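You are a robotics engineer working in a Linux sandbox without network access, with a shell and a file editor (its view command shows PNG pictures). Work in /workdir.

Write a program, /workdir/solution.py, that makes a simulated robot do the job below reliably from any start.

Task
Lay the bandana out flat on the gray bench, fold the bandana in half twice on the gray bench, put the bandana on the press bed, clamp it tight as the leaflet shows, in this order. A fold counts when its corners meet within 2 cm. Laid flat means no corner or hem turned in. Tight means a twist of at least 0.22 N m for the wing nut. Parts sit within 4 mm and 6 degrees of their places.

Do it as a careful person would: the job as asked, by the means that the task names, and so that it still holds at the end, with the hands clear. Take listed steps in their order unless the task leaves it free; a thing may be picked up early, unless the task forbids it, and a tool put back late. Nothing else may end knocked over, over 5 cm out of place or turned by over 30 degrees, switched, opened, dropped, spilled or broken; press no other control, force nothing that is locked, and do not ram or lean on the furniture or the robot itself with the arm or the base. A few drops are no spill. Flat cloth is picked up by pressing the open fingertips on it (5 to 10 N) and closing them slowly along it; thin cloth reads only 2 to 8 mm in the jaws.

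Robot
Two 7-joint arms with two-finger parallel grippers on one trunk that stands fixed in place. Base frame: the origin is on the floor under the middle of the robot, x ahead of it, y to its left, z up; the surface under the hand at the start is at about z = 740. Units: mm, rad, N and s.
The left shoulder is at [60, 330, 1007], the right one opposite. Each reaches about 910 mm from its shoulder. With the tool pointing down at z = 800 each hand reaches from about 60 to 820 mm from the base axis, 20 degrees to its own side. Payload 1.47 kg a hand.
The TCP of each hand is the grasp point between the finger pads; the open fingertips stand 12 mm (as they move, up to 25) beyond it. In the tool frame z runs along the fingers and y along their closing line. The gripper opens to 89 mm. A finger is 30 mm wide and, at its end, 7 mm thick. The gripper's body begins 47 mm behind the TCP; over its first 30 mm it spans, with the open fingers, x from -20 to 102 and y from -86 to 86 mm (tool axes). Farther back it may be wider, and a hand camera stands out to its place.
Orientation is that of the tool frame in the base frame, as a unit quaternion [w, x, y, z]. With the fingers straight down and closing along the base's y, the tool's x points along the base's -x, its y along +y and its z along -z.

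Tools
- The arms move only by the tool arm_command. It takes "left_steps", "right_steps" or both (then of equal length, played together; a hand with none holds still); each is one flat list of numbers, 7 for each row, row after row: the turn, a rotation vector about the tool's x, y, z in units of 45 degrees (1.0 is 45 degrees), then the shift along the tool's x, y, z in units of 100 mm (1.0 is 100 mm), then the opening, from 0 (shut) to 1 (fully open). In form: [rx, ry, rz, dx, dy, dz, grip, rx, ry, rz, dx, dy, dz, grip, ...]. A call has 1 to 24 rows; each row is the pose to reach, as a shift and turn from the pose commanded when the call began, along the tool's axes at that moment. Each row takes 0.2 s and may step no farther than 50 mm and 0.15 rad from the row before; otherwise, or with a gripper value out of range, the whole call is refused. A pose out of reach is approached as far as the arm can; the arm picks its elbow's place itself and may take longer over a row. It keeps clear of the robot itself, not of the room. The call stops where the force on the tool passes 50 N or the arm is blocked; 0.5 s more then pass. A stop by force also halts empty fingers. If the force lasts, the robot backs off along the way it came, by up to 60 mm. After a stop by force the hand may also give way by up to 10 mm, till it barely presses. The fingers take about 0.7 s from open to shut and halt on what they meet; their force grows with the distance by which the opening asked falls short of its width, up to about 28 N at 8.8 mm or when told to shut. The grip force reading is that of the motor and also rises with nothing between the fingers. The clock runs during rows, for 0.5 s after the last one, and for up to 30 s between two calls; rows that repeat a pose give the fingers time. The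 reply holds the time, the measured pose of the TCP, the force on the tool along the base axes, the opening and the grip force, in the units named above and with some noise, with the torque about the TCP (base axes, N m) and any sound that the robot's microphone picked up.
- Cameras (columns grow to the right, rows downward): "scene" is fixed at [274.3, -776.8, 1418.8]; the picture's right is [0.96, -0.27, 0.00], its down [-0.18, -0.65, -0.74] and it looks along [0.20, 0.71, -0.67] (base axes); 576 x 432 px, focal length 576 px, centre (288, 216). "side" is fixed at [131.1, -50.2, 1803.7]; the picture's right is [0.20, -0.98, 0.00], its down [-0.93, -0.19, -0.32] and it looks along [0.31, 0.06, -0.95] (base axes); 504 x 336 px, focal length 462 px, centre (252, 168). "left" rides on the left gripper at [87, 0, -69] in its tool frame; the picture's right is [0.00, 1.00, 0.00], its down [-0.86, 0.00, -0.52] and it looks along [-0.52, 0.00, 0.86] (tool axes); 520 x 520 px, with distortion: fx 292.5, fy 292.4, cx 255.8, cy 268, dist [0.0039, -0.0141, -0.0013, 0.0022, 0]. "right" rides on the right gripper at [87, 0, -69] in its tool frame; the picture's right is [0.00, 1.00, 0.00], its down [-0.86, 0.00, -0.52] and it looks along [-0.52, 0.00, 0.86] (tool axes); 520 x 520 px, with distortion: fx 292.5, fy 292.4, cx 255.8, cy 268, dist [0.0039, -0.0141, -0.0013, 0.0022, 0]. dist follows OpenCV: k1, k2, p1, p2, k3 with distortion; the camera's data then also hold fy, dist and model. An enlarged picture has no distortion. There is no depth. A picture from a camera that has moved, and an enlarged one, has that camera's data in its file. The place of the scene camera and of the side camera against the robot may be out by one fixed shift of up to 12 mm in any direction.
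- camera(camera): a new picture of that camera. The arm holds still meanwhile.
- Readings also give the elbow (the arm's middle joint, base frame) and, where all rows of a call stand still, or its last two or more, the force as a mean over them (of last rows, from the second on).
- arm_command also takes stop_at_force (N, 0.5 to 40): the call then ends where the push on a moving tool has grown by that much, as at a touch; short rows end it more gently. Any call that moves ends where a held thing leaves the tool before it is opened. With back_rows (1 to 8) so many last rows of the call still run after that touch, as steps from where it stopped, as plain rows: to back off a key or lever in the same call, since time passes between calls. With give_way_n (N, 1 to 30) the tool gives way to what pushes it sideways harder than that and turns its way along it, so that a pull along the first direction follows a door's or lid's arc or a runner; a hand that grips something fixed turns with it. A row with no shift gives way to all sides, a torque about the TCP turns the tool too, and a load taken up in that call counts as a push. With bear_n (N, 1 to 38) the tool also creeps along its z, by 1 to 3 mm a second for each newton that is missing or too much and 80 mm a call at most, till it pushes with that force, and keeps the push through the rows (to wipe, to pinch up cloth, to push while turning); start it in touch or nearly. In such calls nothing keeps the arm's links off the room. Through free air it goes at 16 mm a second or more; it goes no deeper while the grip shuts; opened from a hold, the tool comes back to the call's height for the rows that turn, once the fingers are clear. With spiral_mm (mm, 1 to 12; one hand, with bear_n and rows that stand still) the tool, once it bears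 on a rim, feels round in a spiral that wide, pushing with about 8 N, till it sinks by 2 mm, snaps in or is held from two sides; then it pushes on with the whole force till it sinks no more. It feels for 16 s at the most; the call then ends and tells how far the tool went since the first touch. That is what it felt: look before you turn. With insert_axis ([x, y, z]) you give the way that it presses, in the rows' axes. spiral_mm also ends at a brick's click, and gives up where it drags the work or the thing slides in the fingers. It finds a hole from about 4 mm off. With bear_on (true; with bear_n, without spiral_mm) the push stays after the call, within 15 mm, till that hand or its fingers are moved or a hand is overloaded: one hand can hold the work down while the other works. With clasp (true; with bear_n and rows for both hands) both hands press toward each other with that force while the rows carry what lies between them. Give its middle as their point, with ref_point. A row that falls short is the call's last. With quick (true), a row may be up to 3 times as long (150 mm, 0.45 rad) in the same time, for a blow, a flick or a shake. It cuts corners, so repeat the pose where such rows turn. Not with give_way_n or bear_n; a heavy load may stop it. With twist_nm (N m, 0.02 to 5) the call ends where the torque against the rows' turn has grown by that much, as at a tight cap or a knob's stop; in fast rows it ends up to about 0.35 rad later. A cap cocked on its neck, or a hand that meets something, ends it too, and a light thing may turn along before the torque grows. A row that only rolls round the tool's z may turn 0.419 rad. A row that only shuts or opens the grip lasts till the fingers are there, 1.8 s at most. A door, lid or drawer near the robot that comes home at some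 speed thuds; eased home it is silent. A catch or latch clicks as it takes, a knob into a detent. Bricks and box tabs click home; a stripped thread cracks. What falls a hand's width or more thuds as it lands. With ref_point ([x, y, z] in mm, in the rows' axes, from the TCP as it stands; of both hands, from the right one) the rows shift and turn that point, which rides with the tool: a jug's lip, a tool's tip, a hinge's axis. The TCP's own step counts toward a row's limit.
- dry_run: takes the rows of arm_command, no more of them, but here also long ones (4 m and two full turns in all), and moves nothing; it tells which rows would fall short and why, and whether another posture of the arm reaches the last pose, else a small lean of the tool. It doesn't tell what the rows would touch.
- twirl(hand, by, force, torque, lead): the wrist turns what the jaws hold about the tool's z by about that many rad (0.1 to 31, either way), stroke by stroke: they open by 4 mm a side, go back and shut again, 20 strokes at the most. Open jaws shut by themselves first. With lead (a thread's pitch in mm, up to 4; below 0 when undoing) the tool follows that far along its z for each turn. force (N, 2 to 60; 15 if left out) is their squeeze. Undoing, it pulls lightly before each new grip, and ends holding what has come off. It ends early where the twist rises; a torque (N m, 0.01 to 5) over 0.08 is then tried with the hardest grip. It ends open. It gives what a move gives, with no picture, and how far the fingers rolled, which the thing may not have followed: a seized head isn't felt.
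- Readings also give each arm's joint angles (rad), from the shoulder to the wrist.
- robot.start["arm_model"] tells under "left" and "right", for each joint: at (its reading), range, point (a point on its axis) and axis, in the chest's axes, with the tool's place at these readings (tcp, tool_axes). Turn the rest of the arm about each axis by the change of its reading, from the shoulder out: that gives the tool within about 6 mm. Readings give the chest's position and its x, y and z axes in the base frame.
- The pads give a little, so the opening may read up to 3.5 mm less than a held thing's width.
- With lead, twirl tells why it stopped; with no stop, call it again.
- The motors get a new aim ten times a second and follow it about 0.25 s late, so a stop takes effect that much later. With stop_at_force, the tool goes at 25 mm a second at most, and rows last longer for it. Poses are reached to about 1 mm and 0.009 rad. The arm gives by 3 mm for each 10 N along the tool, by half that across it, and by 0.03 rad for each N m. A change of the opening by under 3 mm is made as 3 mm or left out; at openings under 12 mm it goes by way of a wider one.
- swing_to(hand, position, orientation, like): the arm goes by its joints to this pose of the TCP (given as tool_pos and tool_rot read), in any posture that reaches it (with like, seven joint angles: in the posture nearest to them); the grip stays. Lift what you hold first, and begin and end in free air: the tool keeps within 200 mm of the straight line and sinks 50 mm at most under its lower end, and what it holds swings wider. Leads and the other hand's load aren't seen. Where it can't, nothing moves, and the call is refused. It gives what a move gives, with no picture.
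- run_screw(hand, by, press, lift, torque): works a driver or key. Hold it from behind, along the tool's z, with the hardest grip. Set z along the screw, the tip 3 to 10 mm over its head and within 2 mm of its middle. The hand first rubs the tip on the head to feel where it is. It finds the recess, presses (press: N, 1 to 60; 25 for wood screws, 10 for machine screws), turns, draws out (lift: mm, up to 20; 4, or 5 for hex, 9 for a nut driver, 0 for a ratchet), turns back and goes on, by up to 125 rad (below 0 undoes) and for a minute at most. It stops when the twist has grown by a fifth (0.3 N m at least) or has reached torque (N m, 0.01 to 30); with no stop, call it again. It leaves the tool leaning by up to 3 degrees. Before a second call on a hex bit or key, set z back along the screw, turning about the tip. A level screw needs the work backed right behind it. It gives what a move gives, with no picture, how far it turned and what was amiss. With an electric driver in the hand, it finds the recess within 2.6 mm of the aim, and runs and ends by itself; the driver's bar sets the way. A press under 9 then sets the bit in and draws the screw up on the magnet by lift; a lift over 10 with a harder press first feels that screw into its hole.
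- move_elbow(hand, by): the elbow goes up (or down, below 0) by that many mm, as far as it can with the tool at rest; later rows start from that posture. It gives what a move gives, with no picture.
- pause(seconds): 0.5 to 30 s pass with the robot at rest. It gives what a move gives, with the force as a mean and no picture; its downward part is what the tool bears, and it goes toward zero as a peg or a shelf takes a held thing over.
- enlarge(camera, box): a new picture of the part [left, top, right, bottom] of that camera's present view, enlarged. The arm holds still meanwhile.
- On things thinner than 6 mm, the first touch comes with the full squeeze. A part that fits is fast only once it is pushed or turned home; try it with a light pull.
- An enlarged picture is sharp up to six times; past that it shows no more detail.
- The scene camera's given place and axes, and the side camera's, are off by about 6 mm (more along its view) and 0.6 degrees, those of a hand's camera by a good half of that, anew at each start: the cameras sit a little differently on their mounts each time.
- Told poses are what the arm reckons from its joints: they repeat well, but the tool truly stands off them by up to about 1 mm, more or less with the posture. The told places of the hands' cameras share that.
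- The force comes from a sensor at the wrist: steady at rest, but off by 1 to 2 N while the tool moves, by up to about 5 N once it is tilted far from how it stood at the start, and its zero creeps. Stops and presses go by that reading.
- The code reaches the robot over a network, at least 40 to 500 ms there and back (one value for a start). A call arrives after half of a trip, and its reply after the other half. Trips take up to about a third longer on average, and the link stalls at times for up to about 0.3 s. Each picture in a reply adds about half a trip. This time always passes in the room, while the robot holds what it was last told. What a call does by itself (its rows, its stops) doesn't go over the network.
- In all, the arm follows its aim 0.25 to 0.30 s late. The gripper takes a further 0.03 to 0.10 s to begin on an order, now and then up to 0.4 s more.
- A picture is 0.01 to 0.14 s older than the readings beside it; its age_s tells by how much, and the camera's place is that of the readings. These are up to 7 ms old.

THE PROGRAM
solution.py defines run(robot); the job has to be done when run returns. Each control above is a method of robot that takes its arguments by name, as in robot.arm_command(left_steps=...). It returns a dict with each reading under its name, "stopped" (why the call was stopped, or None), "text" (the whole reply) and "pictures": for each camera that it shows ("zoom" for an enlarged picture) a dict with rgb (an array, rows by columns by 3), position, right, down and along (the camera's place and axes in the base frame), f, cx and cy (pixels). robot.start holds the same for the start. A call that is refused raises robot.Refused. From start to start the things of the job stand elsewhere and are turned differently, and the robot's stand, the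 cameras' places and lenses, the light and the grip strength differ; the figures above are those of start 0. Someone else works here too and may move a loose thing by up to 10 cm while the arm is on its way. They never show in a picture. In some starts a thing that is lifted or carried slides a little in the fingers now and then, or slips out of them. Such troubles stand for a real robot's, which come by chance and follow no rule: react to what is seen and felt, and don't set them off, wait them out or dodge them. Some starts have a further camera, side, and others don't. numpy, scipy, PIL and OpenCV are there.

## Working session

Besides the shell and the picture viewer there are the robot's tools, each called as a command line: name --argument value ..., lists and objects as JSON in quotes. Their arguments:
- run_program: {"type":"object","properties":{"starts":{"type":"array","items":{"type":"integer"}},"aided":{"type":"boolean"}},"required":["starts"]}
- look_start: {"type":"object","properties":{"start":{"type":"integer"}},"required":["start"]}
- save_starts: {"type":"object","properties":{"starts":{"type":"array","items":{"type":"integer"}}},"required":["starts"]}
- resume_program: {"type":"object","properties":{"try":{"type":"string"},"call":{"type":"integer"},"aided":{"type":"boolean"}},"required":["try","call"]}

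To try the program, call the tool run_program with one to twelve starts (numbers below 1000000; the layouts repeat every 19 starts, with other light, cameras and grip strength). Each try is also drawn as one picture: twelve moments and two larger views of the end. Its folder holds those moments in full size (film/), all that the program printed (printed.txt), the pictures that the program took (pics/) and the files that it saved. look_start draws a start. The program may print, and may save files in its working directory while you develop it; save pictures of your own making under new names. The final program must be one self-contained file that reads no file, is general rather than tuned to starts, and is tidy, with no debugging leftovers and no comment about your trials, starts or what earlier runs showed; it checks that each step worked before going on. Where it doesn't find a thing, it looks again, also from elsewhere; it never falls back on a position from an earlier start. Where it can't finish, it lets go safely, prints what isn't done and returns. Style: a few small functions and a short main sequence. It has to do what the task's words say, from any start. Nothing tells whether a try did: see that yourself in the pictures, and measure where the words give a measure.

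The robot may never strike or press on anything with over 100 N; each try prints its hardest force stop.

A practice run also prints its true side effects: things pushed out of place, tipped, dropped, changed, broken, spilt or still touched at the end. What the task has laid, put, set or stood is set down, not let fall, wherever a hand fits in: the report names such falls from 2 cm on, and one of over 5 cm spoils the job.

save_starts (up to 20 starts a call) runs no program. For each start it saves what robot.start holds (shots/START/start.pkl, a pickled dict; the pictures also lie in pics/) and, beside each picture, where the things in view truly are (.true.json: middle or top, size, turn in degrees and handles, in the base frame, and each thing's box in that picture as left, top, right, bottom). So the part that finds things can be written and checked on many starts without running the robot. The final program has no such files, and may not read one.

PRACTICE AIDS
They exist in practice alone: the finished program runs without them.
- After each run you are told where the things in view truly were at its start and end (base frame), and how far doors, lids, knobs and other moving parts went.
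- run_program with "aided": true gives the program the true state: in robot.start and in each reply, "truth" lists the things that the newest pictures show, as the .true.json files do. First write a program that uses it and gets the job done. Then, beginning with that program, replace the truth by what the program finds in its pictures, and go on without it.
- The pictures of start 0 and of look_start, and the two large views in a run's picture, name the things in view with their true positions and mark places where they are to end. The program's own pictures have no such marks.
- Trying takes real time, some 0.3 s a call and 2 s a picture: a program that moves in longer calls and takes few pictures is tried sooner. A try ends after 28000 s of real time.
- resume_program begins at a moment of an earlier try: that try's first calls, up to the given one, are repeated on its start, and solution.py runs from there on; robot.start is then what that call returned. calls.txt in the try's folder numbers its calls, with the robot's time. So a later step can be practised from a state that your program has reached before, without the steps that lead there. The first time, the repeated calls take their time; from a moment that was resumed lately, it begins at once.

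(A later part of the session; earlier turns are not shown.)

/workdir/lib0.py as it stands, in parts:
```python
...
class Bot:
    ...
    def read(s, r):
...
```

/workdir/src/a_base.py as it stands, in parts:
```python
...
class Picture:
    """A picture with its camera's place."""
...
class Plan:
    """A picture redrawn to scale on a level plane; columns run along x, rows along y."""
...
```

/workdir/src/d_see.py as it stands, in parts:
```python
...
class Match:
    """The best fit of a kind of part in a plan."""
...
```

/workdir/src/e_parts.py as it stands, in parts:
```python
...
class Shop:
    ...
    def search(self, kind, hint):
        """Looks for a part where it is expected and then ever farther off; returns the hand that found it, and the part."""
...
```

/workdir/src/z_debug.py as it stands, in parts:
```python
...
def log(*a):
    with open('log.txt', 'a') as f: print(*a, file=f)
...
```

```bash
cd /workdir && cat t12.py; echo ----; cat t11.py; echo ----; cat t10.py; echo ----; cat e_asm2.py; echo ----; cat t5.py; python3 t12.py | tail -50
```

```text
import pickle,cv2,numpy as np,sys,glob,re
sys.path.insert(0,'/workdir'); import solution as S
def load(d,n):
    p,truth,kw,_=pickle.load(open(f'{d}/p{n:03d}.pkl','rb')); p['rgb']=cv2.imread(f'{d}/p{n:03d}.png')[...,::-1].copy(); return S.Picture(p),truth
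tiles=[]
for d in sorted(glob.glob('runs/04[02]_*')):
    L=open(d+'/log.txt').read().split('\n'); n=None; cnt=0
    for l in L:
        m=re.match(r'(\d+) pic',l)
        if m: n=int(m.group(1))
        m=re.match(r'CLOSER left washer ([\d.]+) \[\s*([-\d.]+)\s+([-\d.]+)\s*\] off ([\d.]+) (\d+) (\d) ([\d.]+)',l)
        if m and cnt<6:
            cnt+=1
            pic,t=load(d,n); xy=[float(m.group(2)),float(m.group(3))]
            plan=S.Plan(pic,xy,24,754,6); w=S.Match(plan,'washer',sizes=(0.96,1.0,1.04))
            r=np.linalg.norm(plan.grid-w.xy,axis=2)
            f=S.edge_field(plan,2.0); f=f[...,0]+1j*f[...,1]; v=(plan.grid-w.xy)@[1,1j]; resp=(f*np.conj(-(v/np.maximum(abs(v),1e-6))**2)).real
            prof=[resp[(r>a-0.15)&(r<=a+0.15)].mean() for a in np.arange(3,14,0.25)]
            w2=S.Match(plan,'washer',sizes=(1.0,1.04,1.08))
            tiles.append((w.score,plan,'%s %d'%(d[6:8]+d[14:],n),'%.2f %.2f|%.2f %.2f'%(w.score,w.size,w2.score,w2.size),prof))
tiles.sort(key=lambda t:-t[0]); ims=[]
for _,plan,a,b,prof in tiles:
    im=np.ascontiguousarray(cv2.resize(plan.rgb.clip(0,255).astype(np.uint8)[44:244,44:244,::-1],(170,170)))
    for i,s in enumerate((a,b)): cv2.putText(im,s,(2,(12,164)[i]),0,0.42,(0,0,255),1)
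    g=np.full((50,170,3),255,np.uint8)
    for a in range(3,14): cv2.line(g,(int((a-3)*15.4),0),(int((a-3)*15.4),50),(200,200,200) if a%4 else (0,200,0),1)
    cv2.polylines(g,[np.int32([[i*3.85,48-46*p] for i,p in enumerate(prof)])],False,(0,0,0),1)
    ims.append(np.vstack([im,g]))
while len(ims)%10: ims.append(ims[0]*0)
cv2.imwrite('v/a.png',np.vstack([np.hstack(ims[i:i+10]) for i in range(0,len(ims),10)])); print(len(tiles))
----
import pickle,cv2,numpy as np,sys
sys.path.insert(0,'/workdir'); import solution as S
from t10 import load
out=pickle.load(open('nuts.pkl','rb')); tiles=[]
for d,n,h,sc,x,y,off,ang,k in out:
    if k not in (1,2): continue
    pic,t=load(d,n)
    z=751 if h=='right' else 748
    # undo lens shift: find the ring near the logged place
    plan=S.Plan(pic,[x,y],30,z,3); m=S.Match(plan,'wings',sizes=(0.955,1.005))
    r=np.linalg.norm(plan.grid-m.xy,axis=2); ring=np.median(plan.light[(r>5.8)&(r<7.2)]); hole=np.median(plan.light[r<3]); hl=np.percentile(plan.light[r<4],20); around=np.median(plan.light[(r>11)&(r<25)])
    tt=[q for q in t if q['name']=='wing nut' and np.hypot(q['centre'][0]-x,q['centre'][1]-y)<25]
    tiles.append((hole/around,plan,'%s %d%s'%(d[6:8]+d[14:],n,h[0]),'k%d %.2f %.2f'%(k,hole/around,hl/around),str(tt[0]['tilt']) if tt else ''))
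tiles.sort(key=lambda t:-t[0]); ims=[]
for _,plan,a,b,c in tiles:
    im=np.ascontiguousarray(plan.rgb.clip(0,255).astype(np.uint8)[20:160,20:160,::-1])
    for i,s in enumerate((a,b,c)): cv2.putText(im,s,(2,(12,134,26)[i]),0,0.4,(0,255,0),1)
    ims.append(im)
while len(ims)%13: ims.append(ims[0]*0)
cv2.imwrite('v/a.png',np.vstack([np.hstack(ims[i:i+13]) for i in range(0,len(ims),13)])); print(len(tiles))
----
import pickle,cv2,numpy as np,sys,glob,re
sys.path.insert(0,'/workdir'); import solution as S
def load(d,n):
    p,truth,kw,_=pickle.load(open(f'{d}/p{n:03d}.pkl','rb')); p['rgb']=cv2.imread(f'{d}/p{n:03d}.png')[...,::-1].copy(); return S.Picture(p),truth
out=[]
for d in sorted(glob.glob('runs/03[3-9]_*')+glob.glob('runs/04[02]_*')):
    try: L=open(d+'/log.txt').read().split('\n')
    except: continue
    n=None; z=None
    for l in L:
        m=re.match(r'(\d+) pic',l)
        if m: n=int(m.group(1))
        m=re.match(r'CLOSER (\w+) nut ([\d.]+) \[\s*([-\d.]+)\s+([-\d.]+)\s*\] off ([\d.]+) (\d+) (\d) ([\d.]+)',l)
        if m and float(m.group(2))>0.36: out.append((d,n,m.group(1),float(m.group(2)),float(m.group(3)),float(m.group(4)),float(m.group(5)),int(m.group(6)),int(m.group(7))))
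print(len(out), [sum(o[-1]==k for o in out) for k in range(4)])
pickle.dump(out,open('nuts.pkl','wb'))
----
DEBUG_CLOTH = False; CAP = 1750
def washers(shop):
    arms = shop.arms; h = 'right'; rng = np.random.default_rng(which(arms.robot))
    shop.mounted += [shop.press + [x, 685] for x in (-85, 85)]
    shop.bring('washer', shop.press + [115, 555], shop.spot, [])
    xy = shop.spot
    while _t.time() - arms.robot.t0 < 1400:
        m = shop.closer(h, 'washer', xy, 742)
        if not m or norm(m.xy - shop.spot) > 40: shop.bring('washer', xy, shop.spot, []); xy = shop.spot; continue
        xy = m.xy; t = min(arms.robot.thing('steel washer'), key=lambda t: norm(t['centre'][:2] - xy))
        rel, press, asked = rng.choice([15, 15, 0]), rng.choice([2, 6, 18]), rng.choice([1.0, 0.6, 0.3, 1.5, 24])
        yaw = nearest(t['yaw'] + rel, rng.choice([-90, -135, -180]), 30); asked = max(0, (23.1 if rel else 23.9) - asked)
        shop.hop(h, pose(xy, 747, yaw, 29), 0); arms.touch(h, 14, 3, 2); p = arms.at[h].copy()
        arms.play([{h: but(p, grip=w)} for w in (29, 29, 29, 29, asked, asked, asked)], bear_n=float(press))
        q, f, w, ff = arms.at[h].copy(), arms.force[h][2], arms.width[h], arms.reply['right_finger_force']
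        ok = arms.go(h, but(q, dz=8), step=4) and arms.width[h] > 21; w2 = arms.width[h]
        ok = ok and arms.go(h, but(q, dz=30), but(q, dz=30, xy=q[:2] + [40, 0]), but(q, dz=30), but(q, dz=30), but(q, dz=5)); w3, ff3 = arms.width[h], arms.reply['right_finger_force']
        arms.close_up(h, [arms.at[h][:3]]); z = min(arms.robot.thing('steel washer') or [{'centre': [0, 0, 0]}], key=lambda t: norm(t['centre'][:2] - xy))
        if ok: arms.touch(h, 12, 2.5, 1.5)
        log('WASHER', 'OK' if z['centre'][2] > 743.5 and w3 > 21 else '--', 'rel', rel, 'yaw', yaw, 'press', press, 'asked %.1f' % asked, 'shut %.1f F %.1f w %.1f ff %.0f -> %.1f %.1f ff %.0f' % (q[2], f, w, ff, w2, w3, ff3), z['centre'][2], z.get('tilt'))
        arms.grip(h, 29, 29); arms.go(h, but(arms.at[h], dz=8))
def job(robot):
    arms, press, ang = begin(robot)
    shop = Shop(arms, press)
    clear_cloth(arms, press)
    shop.studs = [shop.calibrate('right', 'stud', press + s * 140 * way(ang), STUD_TOP) for s in (-1, 1)]
    h, c = shop.search('collar', press + [-85, 685]); shop.calibrate('left', 'collar', c.xy, c.z)
    if which(robot) in (6, 9, 15, 1): return washers(shop)
    shop.bring('plate', press + [0, 615], shop.spot, [])
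    for end in (0, 1): shop.fit('collar', [0, 685], end, BED, press + [-130, 180])
    z = shop.fit('plate', [0, 260], None, BED + 6, there=True)
    z = shop.fit('puck', [-125, 555], None, z + 14)
    z = shop.fit('bar', [0, 750], None, z + 18)
    if which(robot) != 0:
        for end in (0, 1): shop.fit('washer', [115, 555], end, z + 16)
        shop.sits('bar', None, z)
    first = shop.fit('nut', [-130, 650], 0, z + 18); arms.go('right', but(first, dz=40))
    shop.fit('nut', [230, 650], 1, z + 18)
    step = 23 if which(robot) == 0 else 9
    turn_nut(arms, 12, 0.3, step); arms.grip('right', 22, 48); arms.go('right', but(arms.at['right'], dz=40))
    shop.hop('right', first, 860); turn_nut(arms, 12, 0.3, step); arms.grip('right', 22, 48); arms.go('right', but(arms.at['right'], dz=40))
    arms.go('right', pose(shop.goal(None) + [0, 130], 830, -270, WIDE, -50)); arms.picture('right')
----
# offline smoke test of the cloth policy with recorded outlines
import glob, pickle, os, random, numpy as np, traceback
os.makedirs('/tmp/smoke',exist_ok=True); import sys; sys.path.insert(0,'/workdir')
import solution as S, fake
os.chdir('/tmp/smoke')
class F(fake.Fake):
    def arm_command(s, **kw):
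        r=super().arm_command(**kw)
        for h in ('left','right'):
            if r[h+'_width']<0.1: s.r[h+'_width']=r[h+'_width']=3.0
        r['stopped']=None
        return r
S.show_cloth=lambda *a,**k:None; S.corner_log=lambda *a:None
files=sorted(glob.glob('/workdir/runs/037_start19/c*.pkl')+glob.glob('/workdir/runs/037_start38/c*.pkl')+glob.glob('/workdir/runs/03[4-9]_start*/c*.pkl'))
print(len(files))
outs=[pickle.load(open(f,'rb'))[0] for f in files]
press=np.array([433.,-335])
outs=[o-o.mean(0)+[450,-25] for o in outs]
random.seed(1)
import cv2
d=pickle.load(open('/workdir/runs/040_start57/p170.pkl','rb'))[0]; d['rgb']=cv2.imread('/workdir/runs/040_start57/p170.png'); PL=S.Plan(S.Picture(d),(430,-25),320)
for trial in range(3):
    rob=F(0); rob.start.setdefault('arm_model',S.MODEL)
    arms=S.Arms(rob); 
    for h in S.HANDS: arms.swing(h,S.pose((420,300*S.SIDE[h]),1050,180*S.SIDE[h],89))
    yard=S.Yard(arms,press); yard.edge=213; yard.near=240; yard.far=680
    def look():
        arms.travel({'left': S.view_pose(yard.middle, 520, 180), 'right': yard.rest('right')}); return S.Sheet(random.choice(outs),PL)
    yard.look=look
    big=[o for o in outs if S.area(o)>0.9*330**2]
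    q=[o for o in outs if S.Sheet(o,PL).is_quarter(335,13,1,14)] if trial==0 else q
    yard.look_at_bed=lambda: S.Sheet((lambda o:o-o.mean(0)+press+np.random.randn(2)*25)(random.choice(q)),PL)
    for name,f in (('flat',lambda:S.lay_flat(yard)),('f2',lambda:S.fold_again(yard,S.Sheet(random.choice(big)*[1,.5]+[0,-80],PL),335)),('down',lambda:S.stand_down(arms)),('bed',lambda:S.put_on_bed(yard,S.Sheet(random.choice(q),PL),335)),('all',lambda:S.fold_bandana(yard))):
        try: f(); print(trial,name,'ok')
        except (S.Trouble,S.Missing) as e: print(trial,name,'trouble',e)
        except Exception: traceback.print_exc()
52
```

View /workdir/v/a.png

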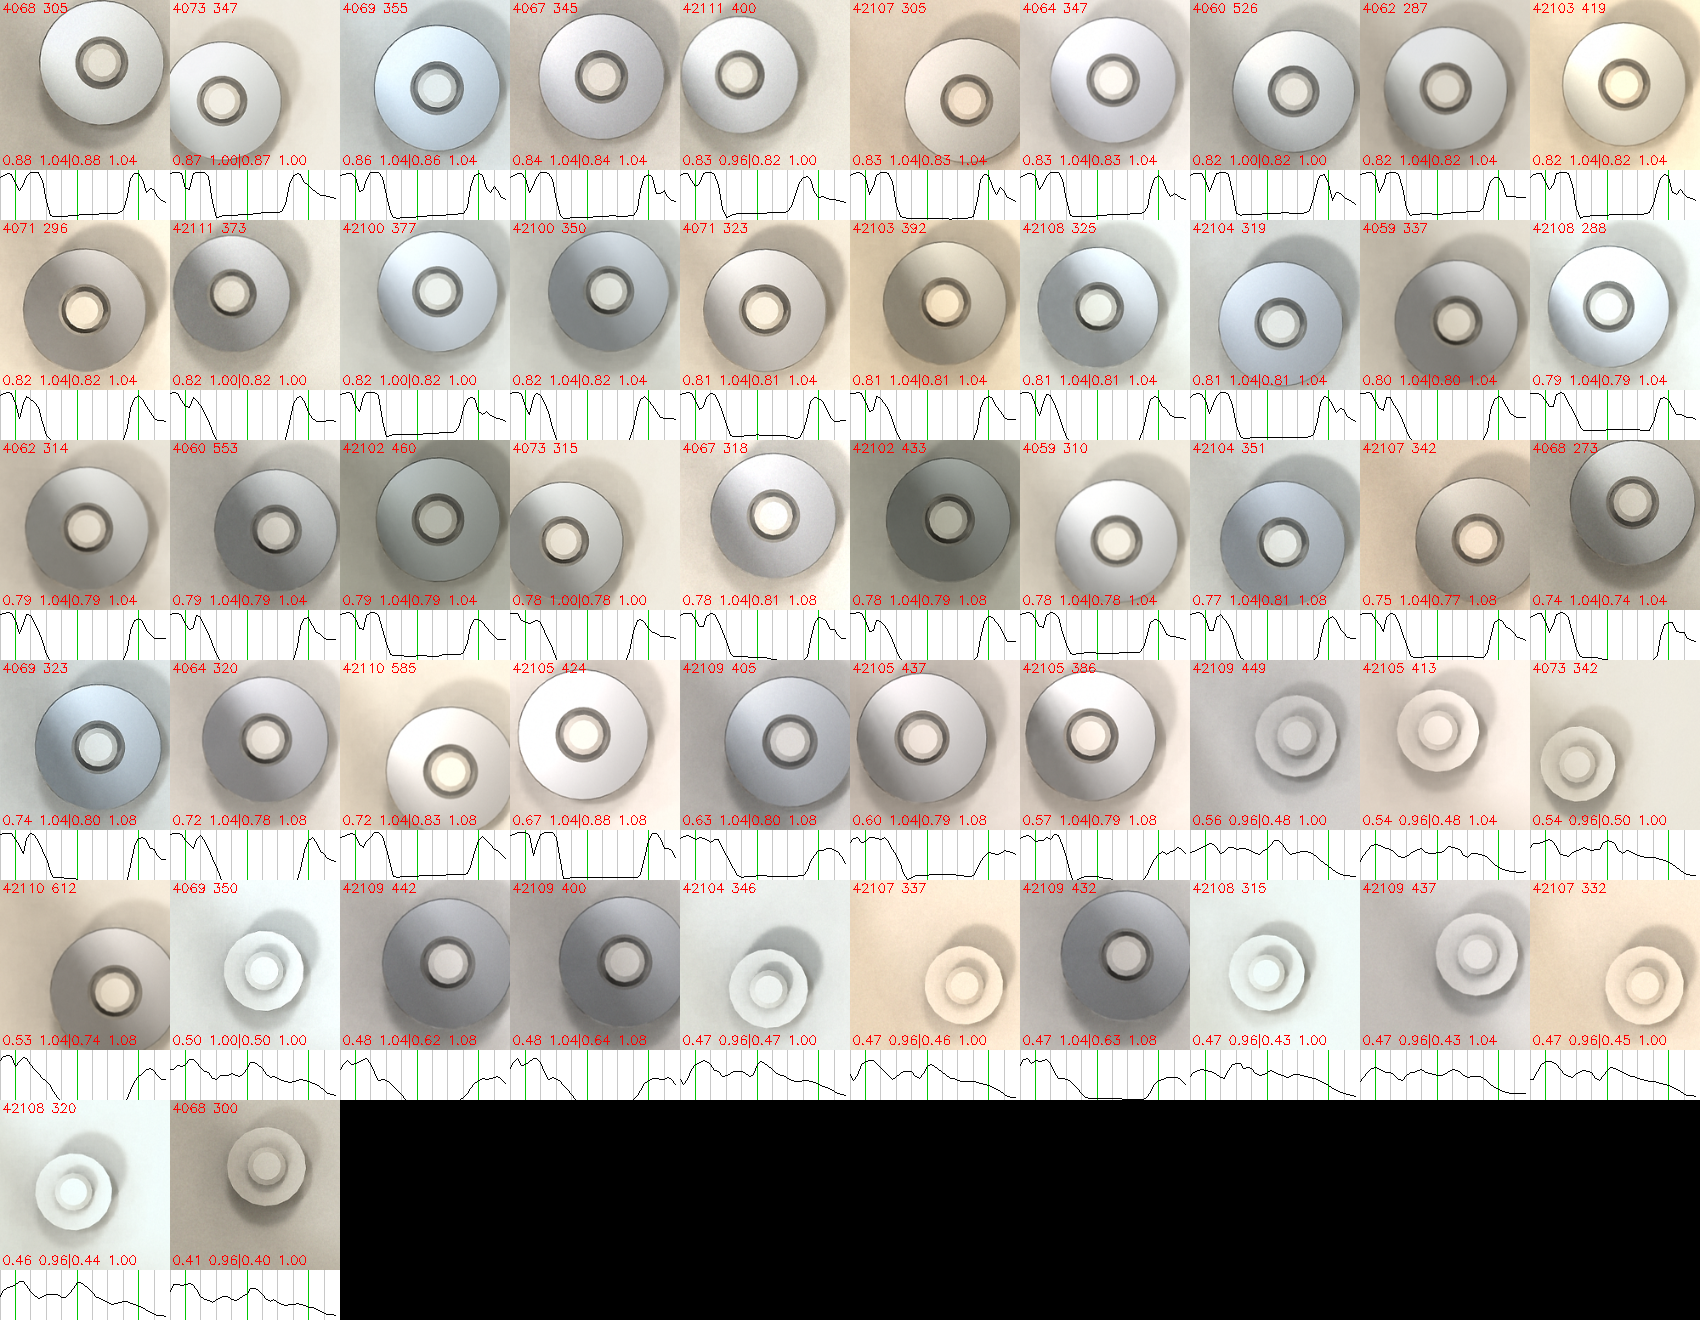

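```bash
cd /workdir && cat > t13.py <<'E'
import pickle,cv2,numpy as np,sys,glob,re
sys.path.insert(0,'/workdir'); import solution as S
def load(d,n):
    p,truth,kw,_=pickle.load(open(f'{d}/p{n:03d}.pkl','rb')); p['rgb']=cv2.imread(f'{d}/p{n:03d}.png')[...,::-1].copy(); return S.Picture(p),truth
for d in sorted(glob.glob('runs/04[02]_*')):
    L=open(d+'/log.txt').read().split('\n'); n=None; res={}; flat=[]; last=None
    for l in L:
        m=re.match(r'(\d+) pic',l)
        if m: n=int(m.group(1))
        m=re.match(r'CLOSER (\w+) (washer|collar|stud|puck) ([\d.]+) \[\s*([-\d.]+)\s+([-\d.]+)\s*\]',l)
        if m and float(m.group(3))>0.56 and len(res.setdefault(m.group(1)[0]+m.group(2),[]))<1:
            pic,t=load(d,n); xy=[float(m.group(4)),float(m.group(5))]
            z=pic.place[2]-160
            w=S.Match(S.Plan(pic,xy,30,z,6),m.group(2),sizes=np.arange(0.88,1.17,0.01))
            res[m.group(1)[0]+m.group(2)].append('%.2f z%.0f'%(w.size,z))
        if l.startswith('SHEET'): last=l
        if l.startswith('FLAT True'): flat.append(np.mean([float(v) for v in re.search(r'sides \[(.*?)\]',last).group(1).split()]).round())
    cal=[re.findall(r'\[(.*?)\]',l)[1] for l in L if l.startswith('CALIBRATED left')]
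    print(d[5:8],d[14:],' '.join('%s %s'%(k,v[0]) for k,v in sorted(res.items()) if v),'flat',[int(f) for f in flat],cal)
E
python3 t13.py; grep -h '"name": "\(steel washer\|stop collar\)"' -A6 shots/*/pics/*scene.true.json 2>/dev/null | head -0; python3 - <<'E'
import json,glob
for f in sorted(glob.glob('/workdir/shots/*/pics/*side.true.json')+glob.glob('/workdir/shots/*/pics/*scene.true.json'))[:40:4]:
    t=json.load(open(f)); t=t if isinstance(t,list) else t.get('things',t)
    print(f[15:20],[(q['name'][:9],q.get('top_z'),q.get('size')) for q in t if 'washer' in q['name'] or 'collar' in q['name']])
E
```

```text
040 57 lcollar 1.08 z758 rstud 0.88 z825 flat [326, 330, 335] ['-0.8  1.5  0. ']
040 59 lcollar 1.08 z756 lpuck 1.01 z769 lwasher 1.04 z752 rcollar 1.04 z747 rpuck 1.01 z759 rstud 0.88 z826 rwasher 1.00 z811 flat [329] ['-2.   3.2  0. ']
040 60 lcollar 1.09 z756 lpuck 1.01 z768 lwasher 1.02 z753 rcollar 1.07 z746 rpuck 1.04 z758 rstud 0.88 z825 rwasher 1.04 z810 flat [332, 330] ['-3.7  1.1  0. ']
040 62 lcollar 1.08 z757 lpuck 1.01 z770 lwasher 1.05 z753 rcollar 1.05 z747 rpuck 1.03 z758 rstud 0.88 z826 rwasher 1.02 z812 flat [332] ['-0.   0.7 -0. ']
040 64 lcollar 1.10 z757 lpuck 1.03 z769 lwasher 1.08 z752 rcollar 1.07 z747 rpuck 1.05 z758 rstud 0.88 z825 rwasher 1.05 z811 flat [334] ['-1.7 -1.  -0. ']
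040 65 lcollar 1.12 z756 lpuck 1.00 z769 rcollar 1.04 z746 rpuck 1.02 z758 rstud 0.88 z826 flat [336] ['-3.9 -0.8 -0. ']
040 67 lcollar 1.08 z758 lpuck 1.03 z769 lwasher 1.07 z753 rcollar 1.03 z747 rpuck 1.00 z759 rstud 0.88 z826 rwasher 1.00 z811 flat [330] ['-1.3 -1.7 -0. ']
040 68 lcollar 1.09 z757 lpuck 1.03 z770 lwasher 1.07 z753 rcollar 1.03 z746 rpuck 1.00 z759 rstud 0.88 z825 rwasher 1.01 z811 flat [327] ['-3.3 -4.3  0. ']
040 69 lcollar 1.11 z757 lpuck 0.98 z769 lwasher 1.08 z753 rcollar 1.06 z746 rpuck 1.04 z758 rstud 0.88 z825 rwasher 1.03 z811 flat [334] ['-2.3  0.5 -0. ']
040 71 lcollar 1.04 z757 lpuck 0.96 z769 lwasher 1.06 z752 rcollar 1.05 z747 rpuck 1.03 z758 rstud 0.88 z825 rwasher 1.03 z811 flat [330] ['0.3 1.  0. ']
040 73 lcollar 1.05 z756 lpuck 0.98 z769 lwasher 1.01 z753 rcollar 1.04 z747 rpuck 1.02 z759 rstud 0.88 z826 rwasher 1.02 z812 flat [328] [' 6.5  3.1 -0. ']
040 75 lcollar 1.06 z758 rstud 0.88 z825 flat [332] ['-2.5  3.  -0. ']
042 100 lcollar 1.05 z758 lpuck 0.99 z769 lwasher 1.04 z753 rcollar 1.03 z747 rpuck 1.01 z758 rstud 0.88 z825 rwasher 1.00 z812 flat [330] ['-2.4 -2.7  0. ']
042 101 lcollar 1.03 z757 rstud 0.88 z825 flat [328, 327] [' 7.  -0.7  0. ']
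042 102 lcollar 1.05 z757 lpuck 1.02 z770 lwasher 1.07 z753 rcollar 1.03 z747 rpuck 1.00 z759 rstud 0.88 z827 rwasher 1.00 z811 flat [332, 332] ['-2.3 -1.  -0. ']
042 103 lcollar 1.05 z757 lpuck 0.97 z770 lwasher 1.06 z752 rcollar 1.07 z747 rpuck 1.05 z758 rstud 0.88 z826 rwasher 1.05 z811 flat [328, 329] ['-1.8 -0.2  0. ']
042 104 lcollar 1.07 z758 lpuck 1.02 z769 lwasher 1.04 z753 rcollar 1.02 z748 rpuck 1.00 z759 rstud 0.88 z826 rwasher 1.01 z810 flat [331] ['-1.2  3.7  0. ']
042 105 lcollar 1.12 z758 lpuck 1.06 z770 lwasher 1.11 z753 rcollar 1.04 z747 rpuck 1.00 z760 rstud 0.88 z826 rwasher 1.02 z811 flat [336] [' 2.3 -2.1  0. ']
042 106 lcollar 1.08 z757 rcollar 1.05 z746 rstud 0.88 z826 flat [332] ['0.  1.3 0. ']
042 107 lcollar 1.08 z757 lpuck 0.97 z769 lwasher 1.05 z752 rcollar 1.03 z747 rpuck 1.02 z757 rstud 0.88 z825 rwasher 1.02 z811 flat [331] ['-6.2  3.   0. ']
042 108 lcollar 1.06 z758 lpuck 1.01 z769 lwasher 1.03 z753 rcollar 1.01 z747 rpuck 0.99 z758 rstud 0.88 z825 rwasher 0.98 z811 flat [330] ['1.5 0.6 0. ']
042 109 lcollar 1.14 z758 lpuck 1.02 z770 lwasher 1.09 z754 rcollar 1.05 z747 rpuck 1.02 z759 rstud 0.88 z826 rwasher 1.02 z812 flat [336, 334] ['-4.9 -1.3 -0. ']
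042 110 lcollar 1.13 z757 lpuck 1.05 z770 lwasher 1.08 z753 rcollar 1.04 z747 rpuck 1.01 z758 rstud 0.88 z825 rwasher 1.02 z810 flat [333] ['-5.2  4.9 -0. ']
042 111 lcollar 1.04 z756 lpuck 0.97 z768 lwasher 1.01 z751 rcollar 1.06 z747 rpuck 1.04 z759 rstud 0.88 z826 rwasher 1.03 z811 flat [327] [' 4.7 -2.2  0. ']
0/pic [('stop coll', None, [22.0, 22.0, 6.0]), ('steel was', None, [24.0, 24.0, 2.0]), ('stop coll', None, [22.0, 22.0, 6.0]), ('steel was', None, [24.0, 24.0, 2.0])]
10/pi [('stop coll', None, [22.0, 22.0, 6.0]), ('steel was', None, [24.0, 24.0, 2.0]), ('stop coll', None, [22.0, 22.0, 6.0]), ('steel was', None, [24.0, 24.0, 2.0])]
12/pi [('stop coll', None, [22.0, 22.0, 6.0]), ('steel was', None, [24.0, 24.0, 2.0]), ('stop coll', None, [22.0, 22.0, 6.0]), ('steel was', None, [24.0, 24.0, 2.0])]
14/pi [('stop coll', None, [22.0, 22.0, 6.0]), ('steel was', None, [24.0, 24.0, 2.0]), ('stop coll', None, [22.0, 22.0, 6.0]), ('steel was', None, [24.0, 24.0, 2.0])]
16/pi [('stop coll', None, [22.0, 22.0, 6.0]), ('steel was', None, [24.0, 24.0, 2.0]), ('stop coll', None, [22.0, 22.0, 6.0]), ('steel was', None, [24.0, 24.0, 2.0])]
18/pi [('stop coll', None, [22.0, 22.0, 6.0]), ('steel was', None, [24.0, 24.0, 2.0]), ('stop coll', None, [22.0, 22.0, 6.0]), ('steel was', None, [24.0, 24.0, 2.0])]
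3/pic [('stop coll', None, [22.0, 22.0, 6.0]), ('steel was', None, [24.0, 24.0, 2.0]), ('stop coll', None, [22.0, 22.0, 6.0]), ('steel was', None, [24.0, 24.0, 2.0])]
5/pic [('stop coll', None, [22.0, 22.0, 6.0]), ('steel was', None, [24.0, 24.0, 2.0]), ('stop coll', None, [22.0, 22.0, 6.0]), ('steel was', None, [24.0, 24.0, 2.0])]
7/pic [('stop coll', None, [22.0, 22.0, 6.0]), ('steel was', None, [24.0, 24.0, 2.0]), ('stop coll', None, [22.0, 22.0, 6.0]), ('steel was', None, [24.0, 24.0, 2.0])]
9/pic [('stop coll', None, [22.0, 22.0, 6.0]), ('steel was', None, [24.0, 24.0, 2.0]), ('stop coll', None, [22.0, 22.0, 6.0]), ('steel was', None, [24.0, 24.0, 2.0])]
```

```bash
cd /workdir && python3 - <<'E'
import json,glob
for i in range(19):
    fs=glob.glob('/workdir/shots/%d/pics/*scene.true.json'%i)
    if not fs: continue
    t=json.load(open(fs[0])); t=t if isinstance(t,list) else t.get('things',t)
    print(i,[(q['name'][:7],q['centre'][2]) for q in t if any(k in q['name'] for k in ('washer','collar','puck','nut','plate','bar','board'))])
E
ls shots; grep -n "CALIBRATED\|CLOSER" runs/042_start109/log.txt | head -14
```

```text
0 [('diamond', 770.0), ('pressur', 757.0), ('clamp b', 762.0), ('stop co', 757.0), ('steel w', 757.0), ('stop co', 757.0), ('steel w', 757.0), ('wing nu', 748.0), ('wing nu', 748.0), ('press p', 750.0)]
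1 [('diamond', 770.0), ('pressur', 757.0), ('clamp b', 762.0), ('stop co', 757.0), ('steel w', 757.0), ('stop co', 757.0), ('steel w', 757.0), ('wing nu', 756.0), ('wing nu', 748.0), ('press p', 750.0)]
2 [('diamond', 770.0), ('pressur', 757.0), ('clamp b', 762.0), ('stop co', 757.0), ('steel w', 757.0), ('stop co', 757.0), ('steel w', 757.0), ('wing nu', 748.0), ('wing nu', 748.0), ('press p', 750.0)]
3 [('diamond', 770.0), ('pressur', 757.0), ('clamp b', 757.0), ('stop co', 757.0), ('steel w', 757.0), ('stop co', 757.0), ('steel w', 757.0), ('wing nu', 756.0), ('wing nu', 748.0), ('press p', 750.0)]
4 [('diamond', 770.0), ('pressur', 757.0), ('clamp b', 762.0), ('stop co', 757.0), ('steel w', 757.0), ('stop co', 757.0), ('steel w', 757.0), ('wing nu', 758.0), ('wing nu', 748.0), ('press p', 750.0)]
5 [('diamond', 770.0), ('pressur', 757.0), ('clamp b', 762.0), ('stop co', 757.0), ('steel w', 757.0), ('stop co', 757.0), ('steel w', 757.0), ('wing nu', 748.0), ('wing nu', 750.0), ('press p', 750.0)]
6 [('diamond', 770.0), ('pressur', 757.0), ('clamp b', 762.0), ('stop co', 757.0), ('steel w', 757.0), ('stop co', 757.0), ('steel w', 757.0), ('wing nu', 756.0), ('wing nu', 748.0), ('press p', 750.0)]
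7 [('diamond', 770.0), ('pressur', 757.0), ('clamp b', 762.0), ('stop co', 757.0), ('steel w', 757.0), ('stop co', 757.0), ('steel w', 757.0), ('wing nu', 758.0), ('wing nu', 748.0), ('press p', 750.0)]
8 [('diamond', 770.0), ('pressur', 754.0), ('clamp b', 762.0), ('stop co', 757.0), ('steel w', 757.0), ('stop co', 757.0), ('steel w', 757.0), ('wing nu', 756.0), ('wing nu', 748.0), ('press p', 750.0)]
9 [('diamond', 770.0), ('pressur', 757.0), ('clamp b', 756.0), ('stop co', 757.0), ('steel w', 757.0), ('stop co', 757.0), ('steel w', 757.0), ('wing nu', 756.0), ('wing nu', 748.0), ('press p', 750.0)]
10 [('diamond', 770.0), ('pressur', 757.0), ('clamp b', 762.0), ('stop co', 757.0), ('steel w', 757.0), ('stop co', 757.0), ('steel w', 757.0), ('wing nu', 758.0), ('wing nu', 748.0), ('press p', 750.0)]
11 [('diamond', 770.0), ('pressur', 757.0), ('clamp b', 762.0), ('stop co', 757.0), ('steel w', 757.0), ('stop co', 757.0), ('steel w', 757.0), ('wing nu', 758.0), ('wing nu', 748.0), ('press p', 750.0)]
12 [('diamond', 770.0), ('pressur', 755.0), ('clamp b', 762.0), ('stop co', 757.0), ('steel w', 757.0), ('stop co', 757.0), ('steel w', 757.0), ('wing nu', 756.0), ('wing nu', 748.0), ('press p', 750.0)]
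13 [('diamond', 770.0), ('pressur', 757.0), ('clamp b', 762.0), ('stop co', 757.0), ('steel w', 757.0), ('stop co', 757.0), ('steel w', 757.0), ('wing nu', 750.0), ('wing nu', 748.0), ('press p', 750.0)]
14 [('diamond', 770.0), ('pressur', 754.0), ('clamp b', 762.0), ('stop co', 757.0), ('steel w', 757.0), ('stop co', 757.0), ('steel w', 757.0), ('wing nu', 748.0), ('wing nu', 748.0), ('press p', 750.0)]
15 [('diamond', 770.0), ('pressur', 757.0), ('clamp b', 762.0), ('stop co', 757.0), ('steel w', 757.0), ('stop co', 757.0), ('steel w', 757.0), ('wing nu', 756.0), ('wing nu', 748.0), ('press p', 750.0)]
16 [('diamond', 770.0), ('pressur', 757.0), ('clamp b', 762.0), ('stop co', 757.0), ('steel w', 757.0), ('stop co', 757.0), ('steel w', 757.0), ('wing nu', 750.0), ('wing nu', 748.0), ('press p', 750.0)]
17 [('diamond', 770.0), ('pressur', 757.0), ('clamp b', 762.0), ('stop co', 757.0), ('steel w', 757.0), ('stop co', 757.0), ('steel w', 757.0), ('wing nu', 748.0), ('wing nu', 748.0), ('press p', 750.0)]
18 [('diamond', 770.0), ('pressur', 757.0), ('clamp b', 762.0), ('stop co', 757.0), ('steel w', 757.0), ('stop co', 757.0), ('steel w', 757.0), ('wing nu', 748.0), ('wing nu', 748.0), ('press p', 750.0)]
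0
1
10
11
12
13
14
15
16
17
18
2
3
4
5
6
7
8
9
8:CLOSER right stud 0.77 [ 342. -330.] off 7.3 0 0 0.96
12:CLOSER right stud 0.83 [ 344.9 -339.5] off 5.4 0 0 0.96
13:CALIBRATED right [ 343.5 -334.8] [ 4.7 -1.4 -0. ]
17:CLOSER right stud 0.88 [ 623.7 -335.3] off 3.7 0 0 0.96
21:CLOSER right stud 0.82 [ 623.9 -334.8] off 4.0 0 0 1.0
22:CALIBRATED right [ 623.8 -335.1] [ 4.5 -1.5 -0. ]
30:CLOSER left collar 0.79 [427.6 378.4] off 1.4 0 0 1.04
33:CLOSER left collar 0.80 [421.1 374.4] off 7.6 0 0 1.04
37:CLOSER left collar 0.70 [423.8 384.2] off 7.0 0 0 1.04
38:CALIBRATED left [422.5 379.3] [-4.9 -1.3 -0. ]
332:CLOSER right stud 0.81 [ 343.6 -335. ] off 0.2 0 0 0.96
335:CLOSER right stud 0.86 [ 624.1 -335.2] off 0.4 0 0 0.96
345:CLOSER left hole 0.89 [369.  308.3] off 5.9 0 0 1.04
348:CLOSER left hole 0.93 [649.1 312.9] off 3.4 0 0 1.04
```

```bash
cd /workdir && cat > t14.py <<'E'
import pickle,cv2,numpy as np,sys
sys.path.insert(0,'/workdir'); import solution as S
from t10 import load
out=pickle.load(open('nuts.pkl','rb')); tiles=[]
for d,n,h,sc,x,y,off,ang,k in out:
    if k!=2: continue
    pic,t=load(d,n); z=pic.place[2]-160
    plan=S.Plan(pic,[x,y],30,z,3); m=S.Match(plan,'wings',sizes=(0.955,1.005))
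    tt=[q for q in t if q['name']=='wing nut' and np.hypot(q['centre'][0]-x,q['centre'][1]-y)<25]
    tiles.append((m.score/sc,plan,'%s %d%s'%(d[6:8]+d[14:],n,h[0]),'%.2f %.2f'%(sc,m.score/sc),str(tt[0]['tilt']) if tt else ''))
tiles.sort(key=lambda t:-t[0]); ims=[]
for _,plan,a,b,c in tiles:
    im=np.ascontiguousarray(plan.rgb.clip(0,255).astype(np.uint8)[20:160,20:160,::-1])
    for i,s in enumerate((a,b,c)): cv2.putText(im,s,(2,(12,134,26)[i]),0,0.42,(0,0,255),1)
    ims.append(im)
while len(ims)%10: ims.append(ims[0]*0)
cv2.imwrite('v/a.png',np.vstack([np.hstack(ims[i:i+10]) for i in range(0,len(ims),10)])); print(len(tiles))
E
time python3 t14.py
```

```text
298 [92, 144, 58, 4]
58
real	0m23.975s
user	0m23.316s
sys	0m0.832s
```

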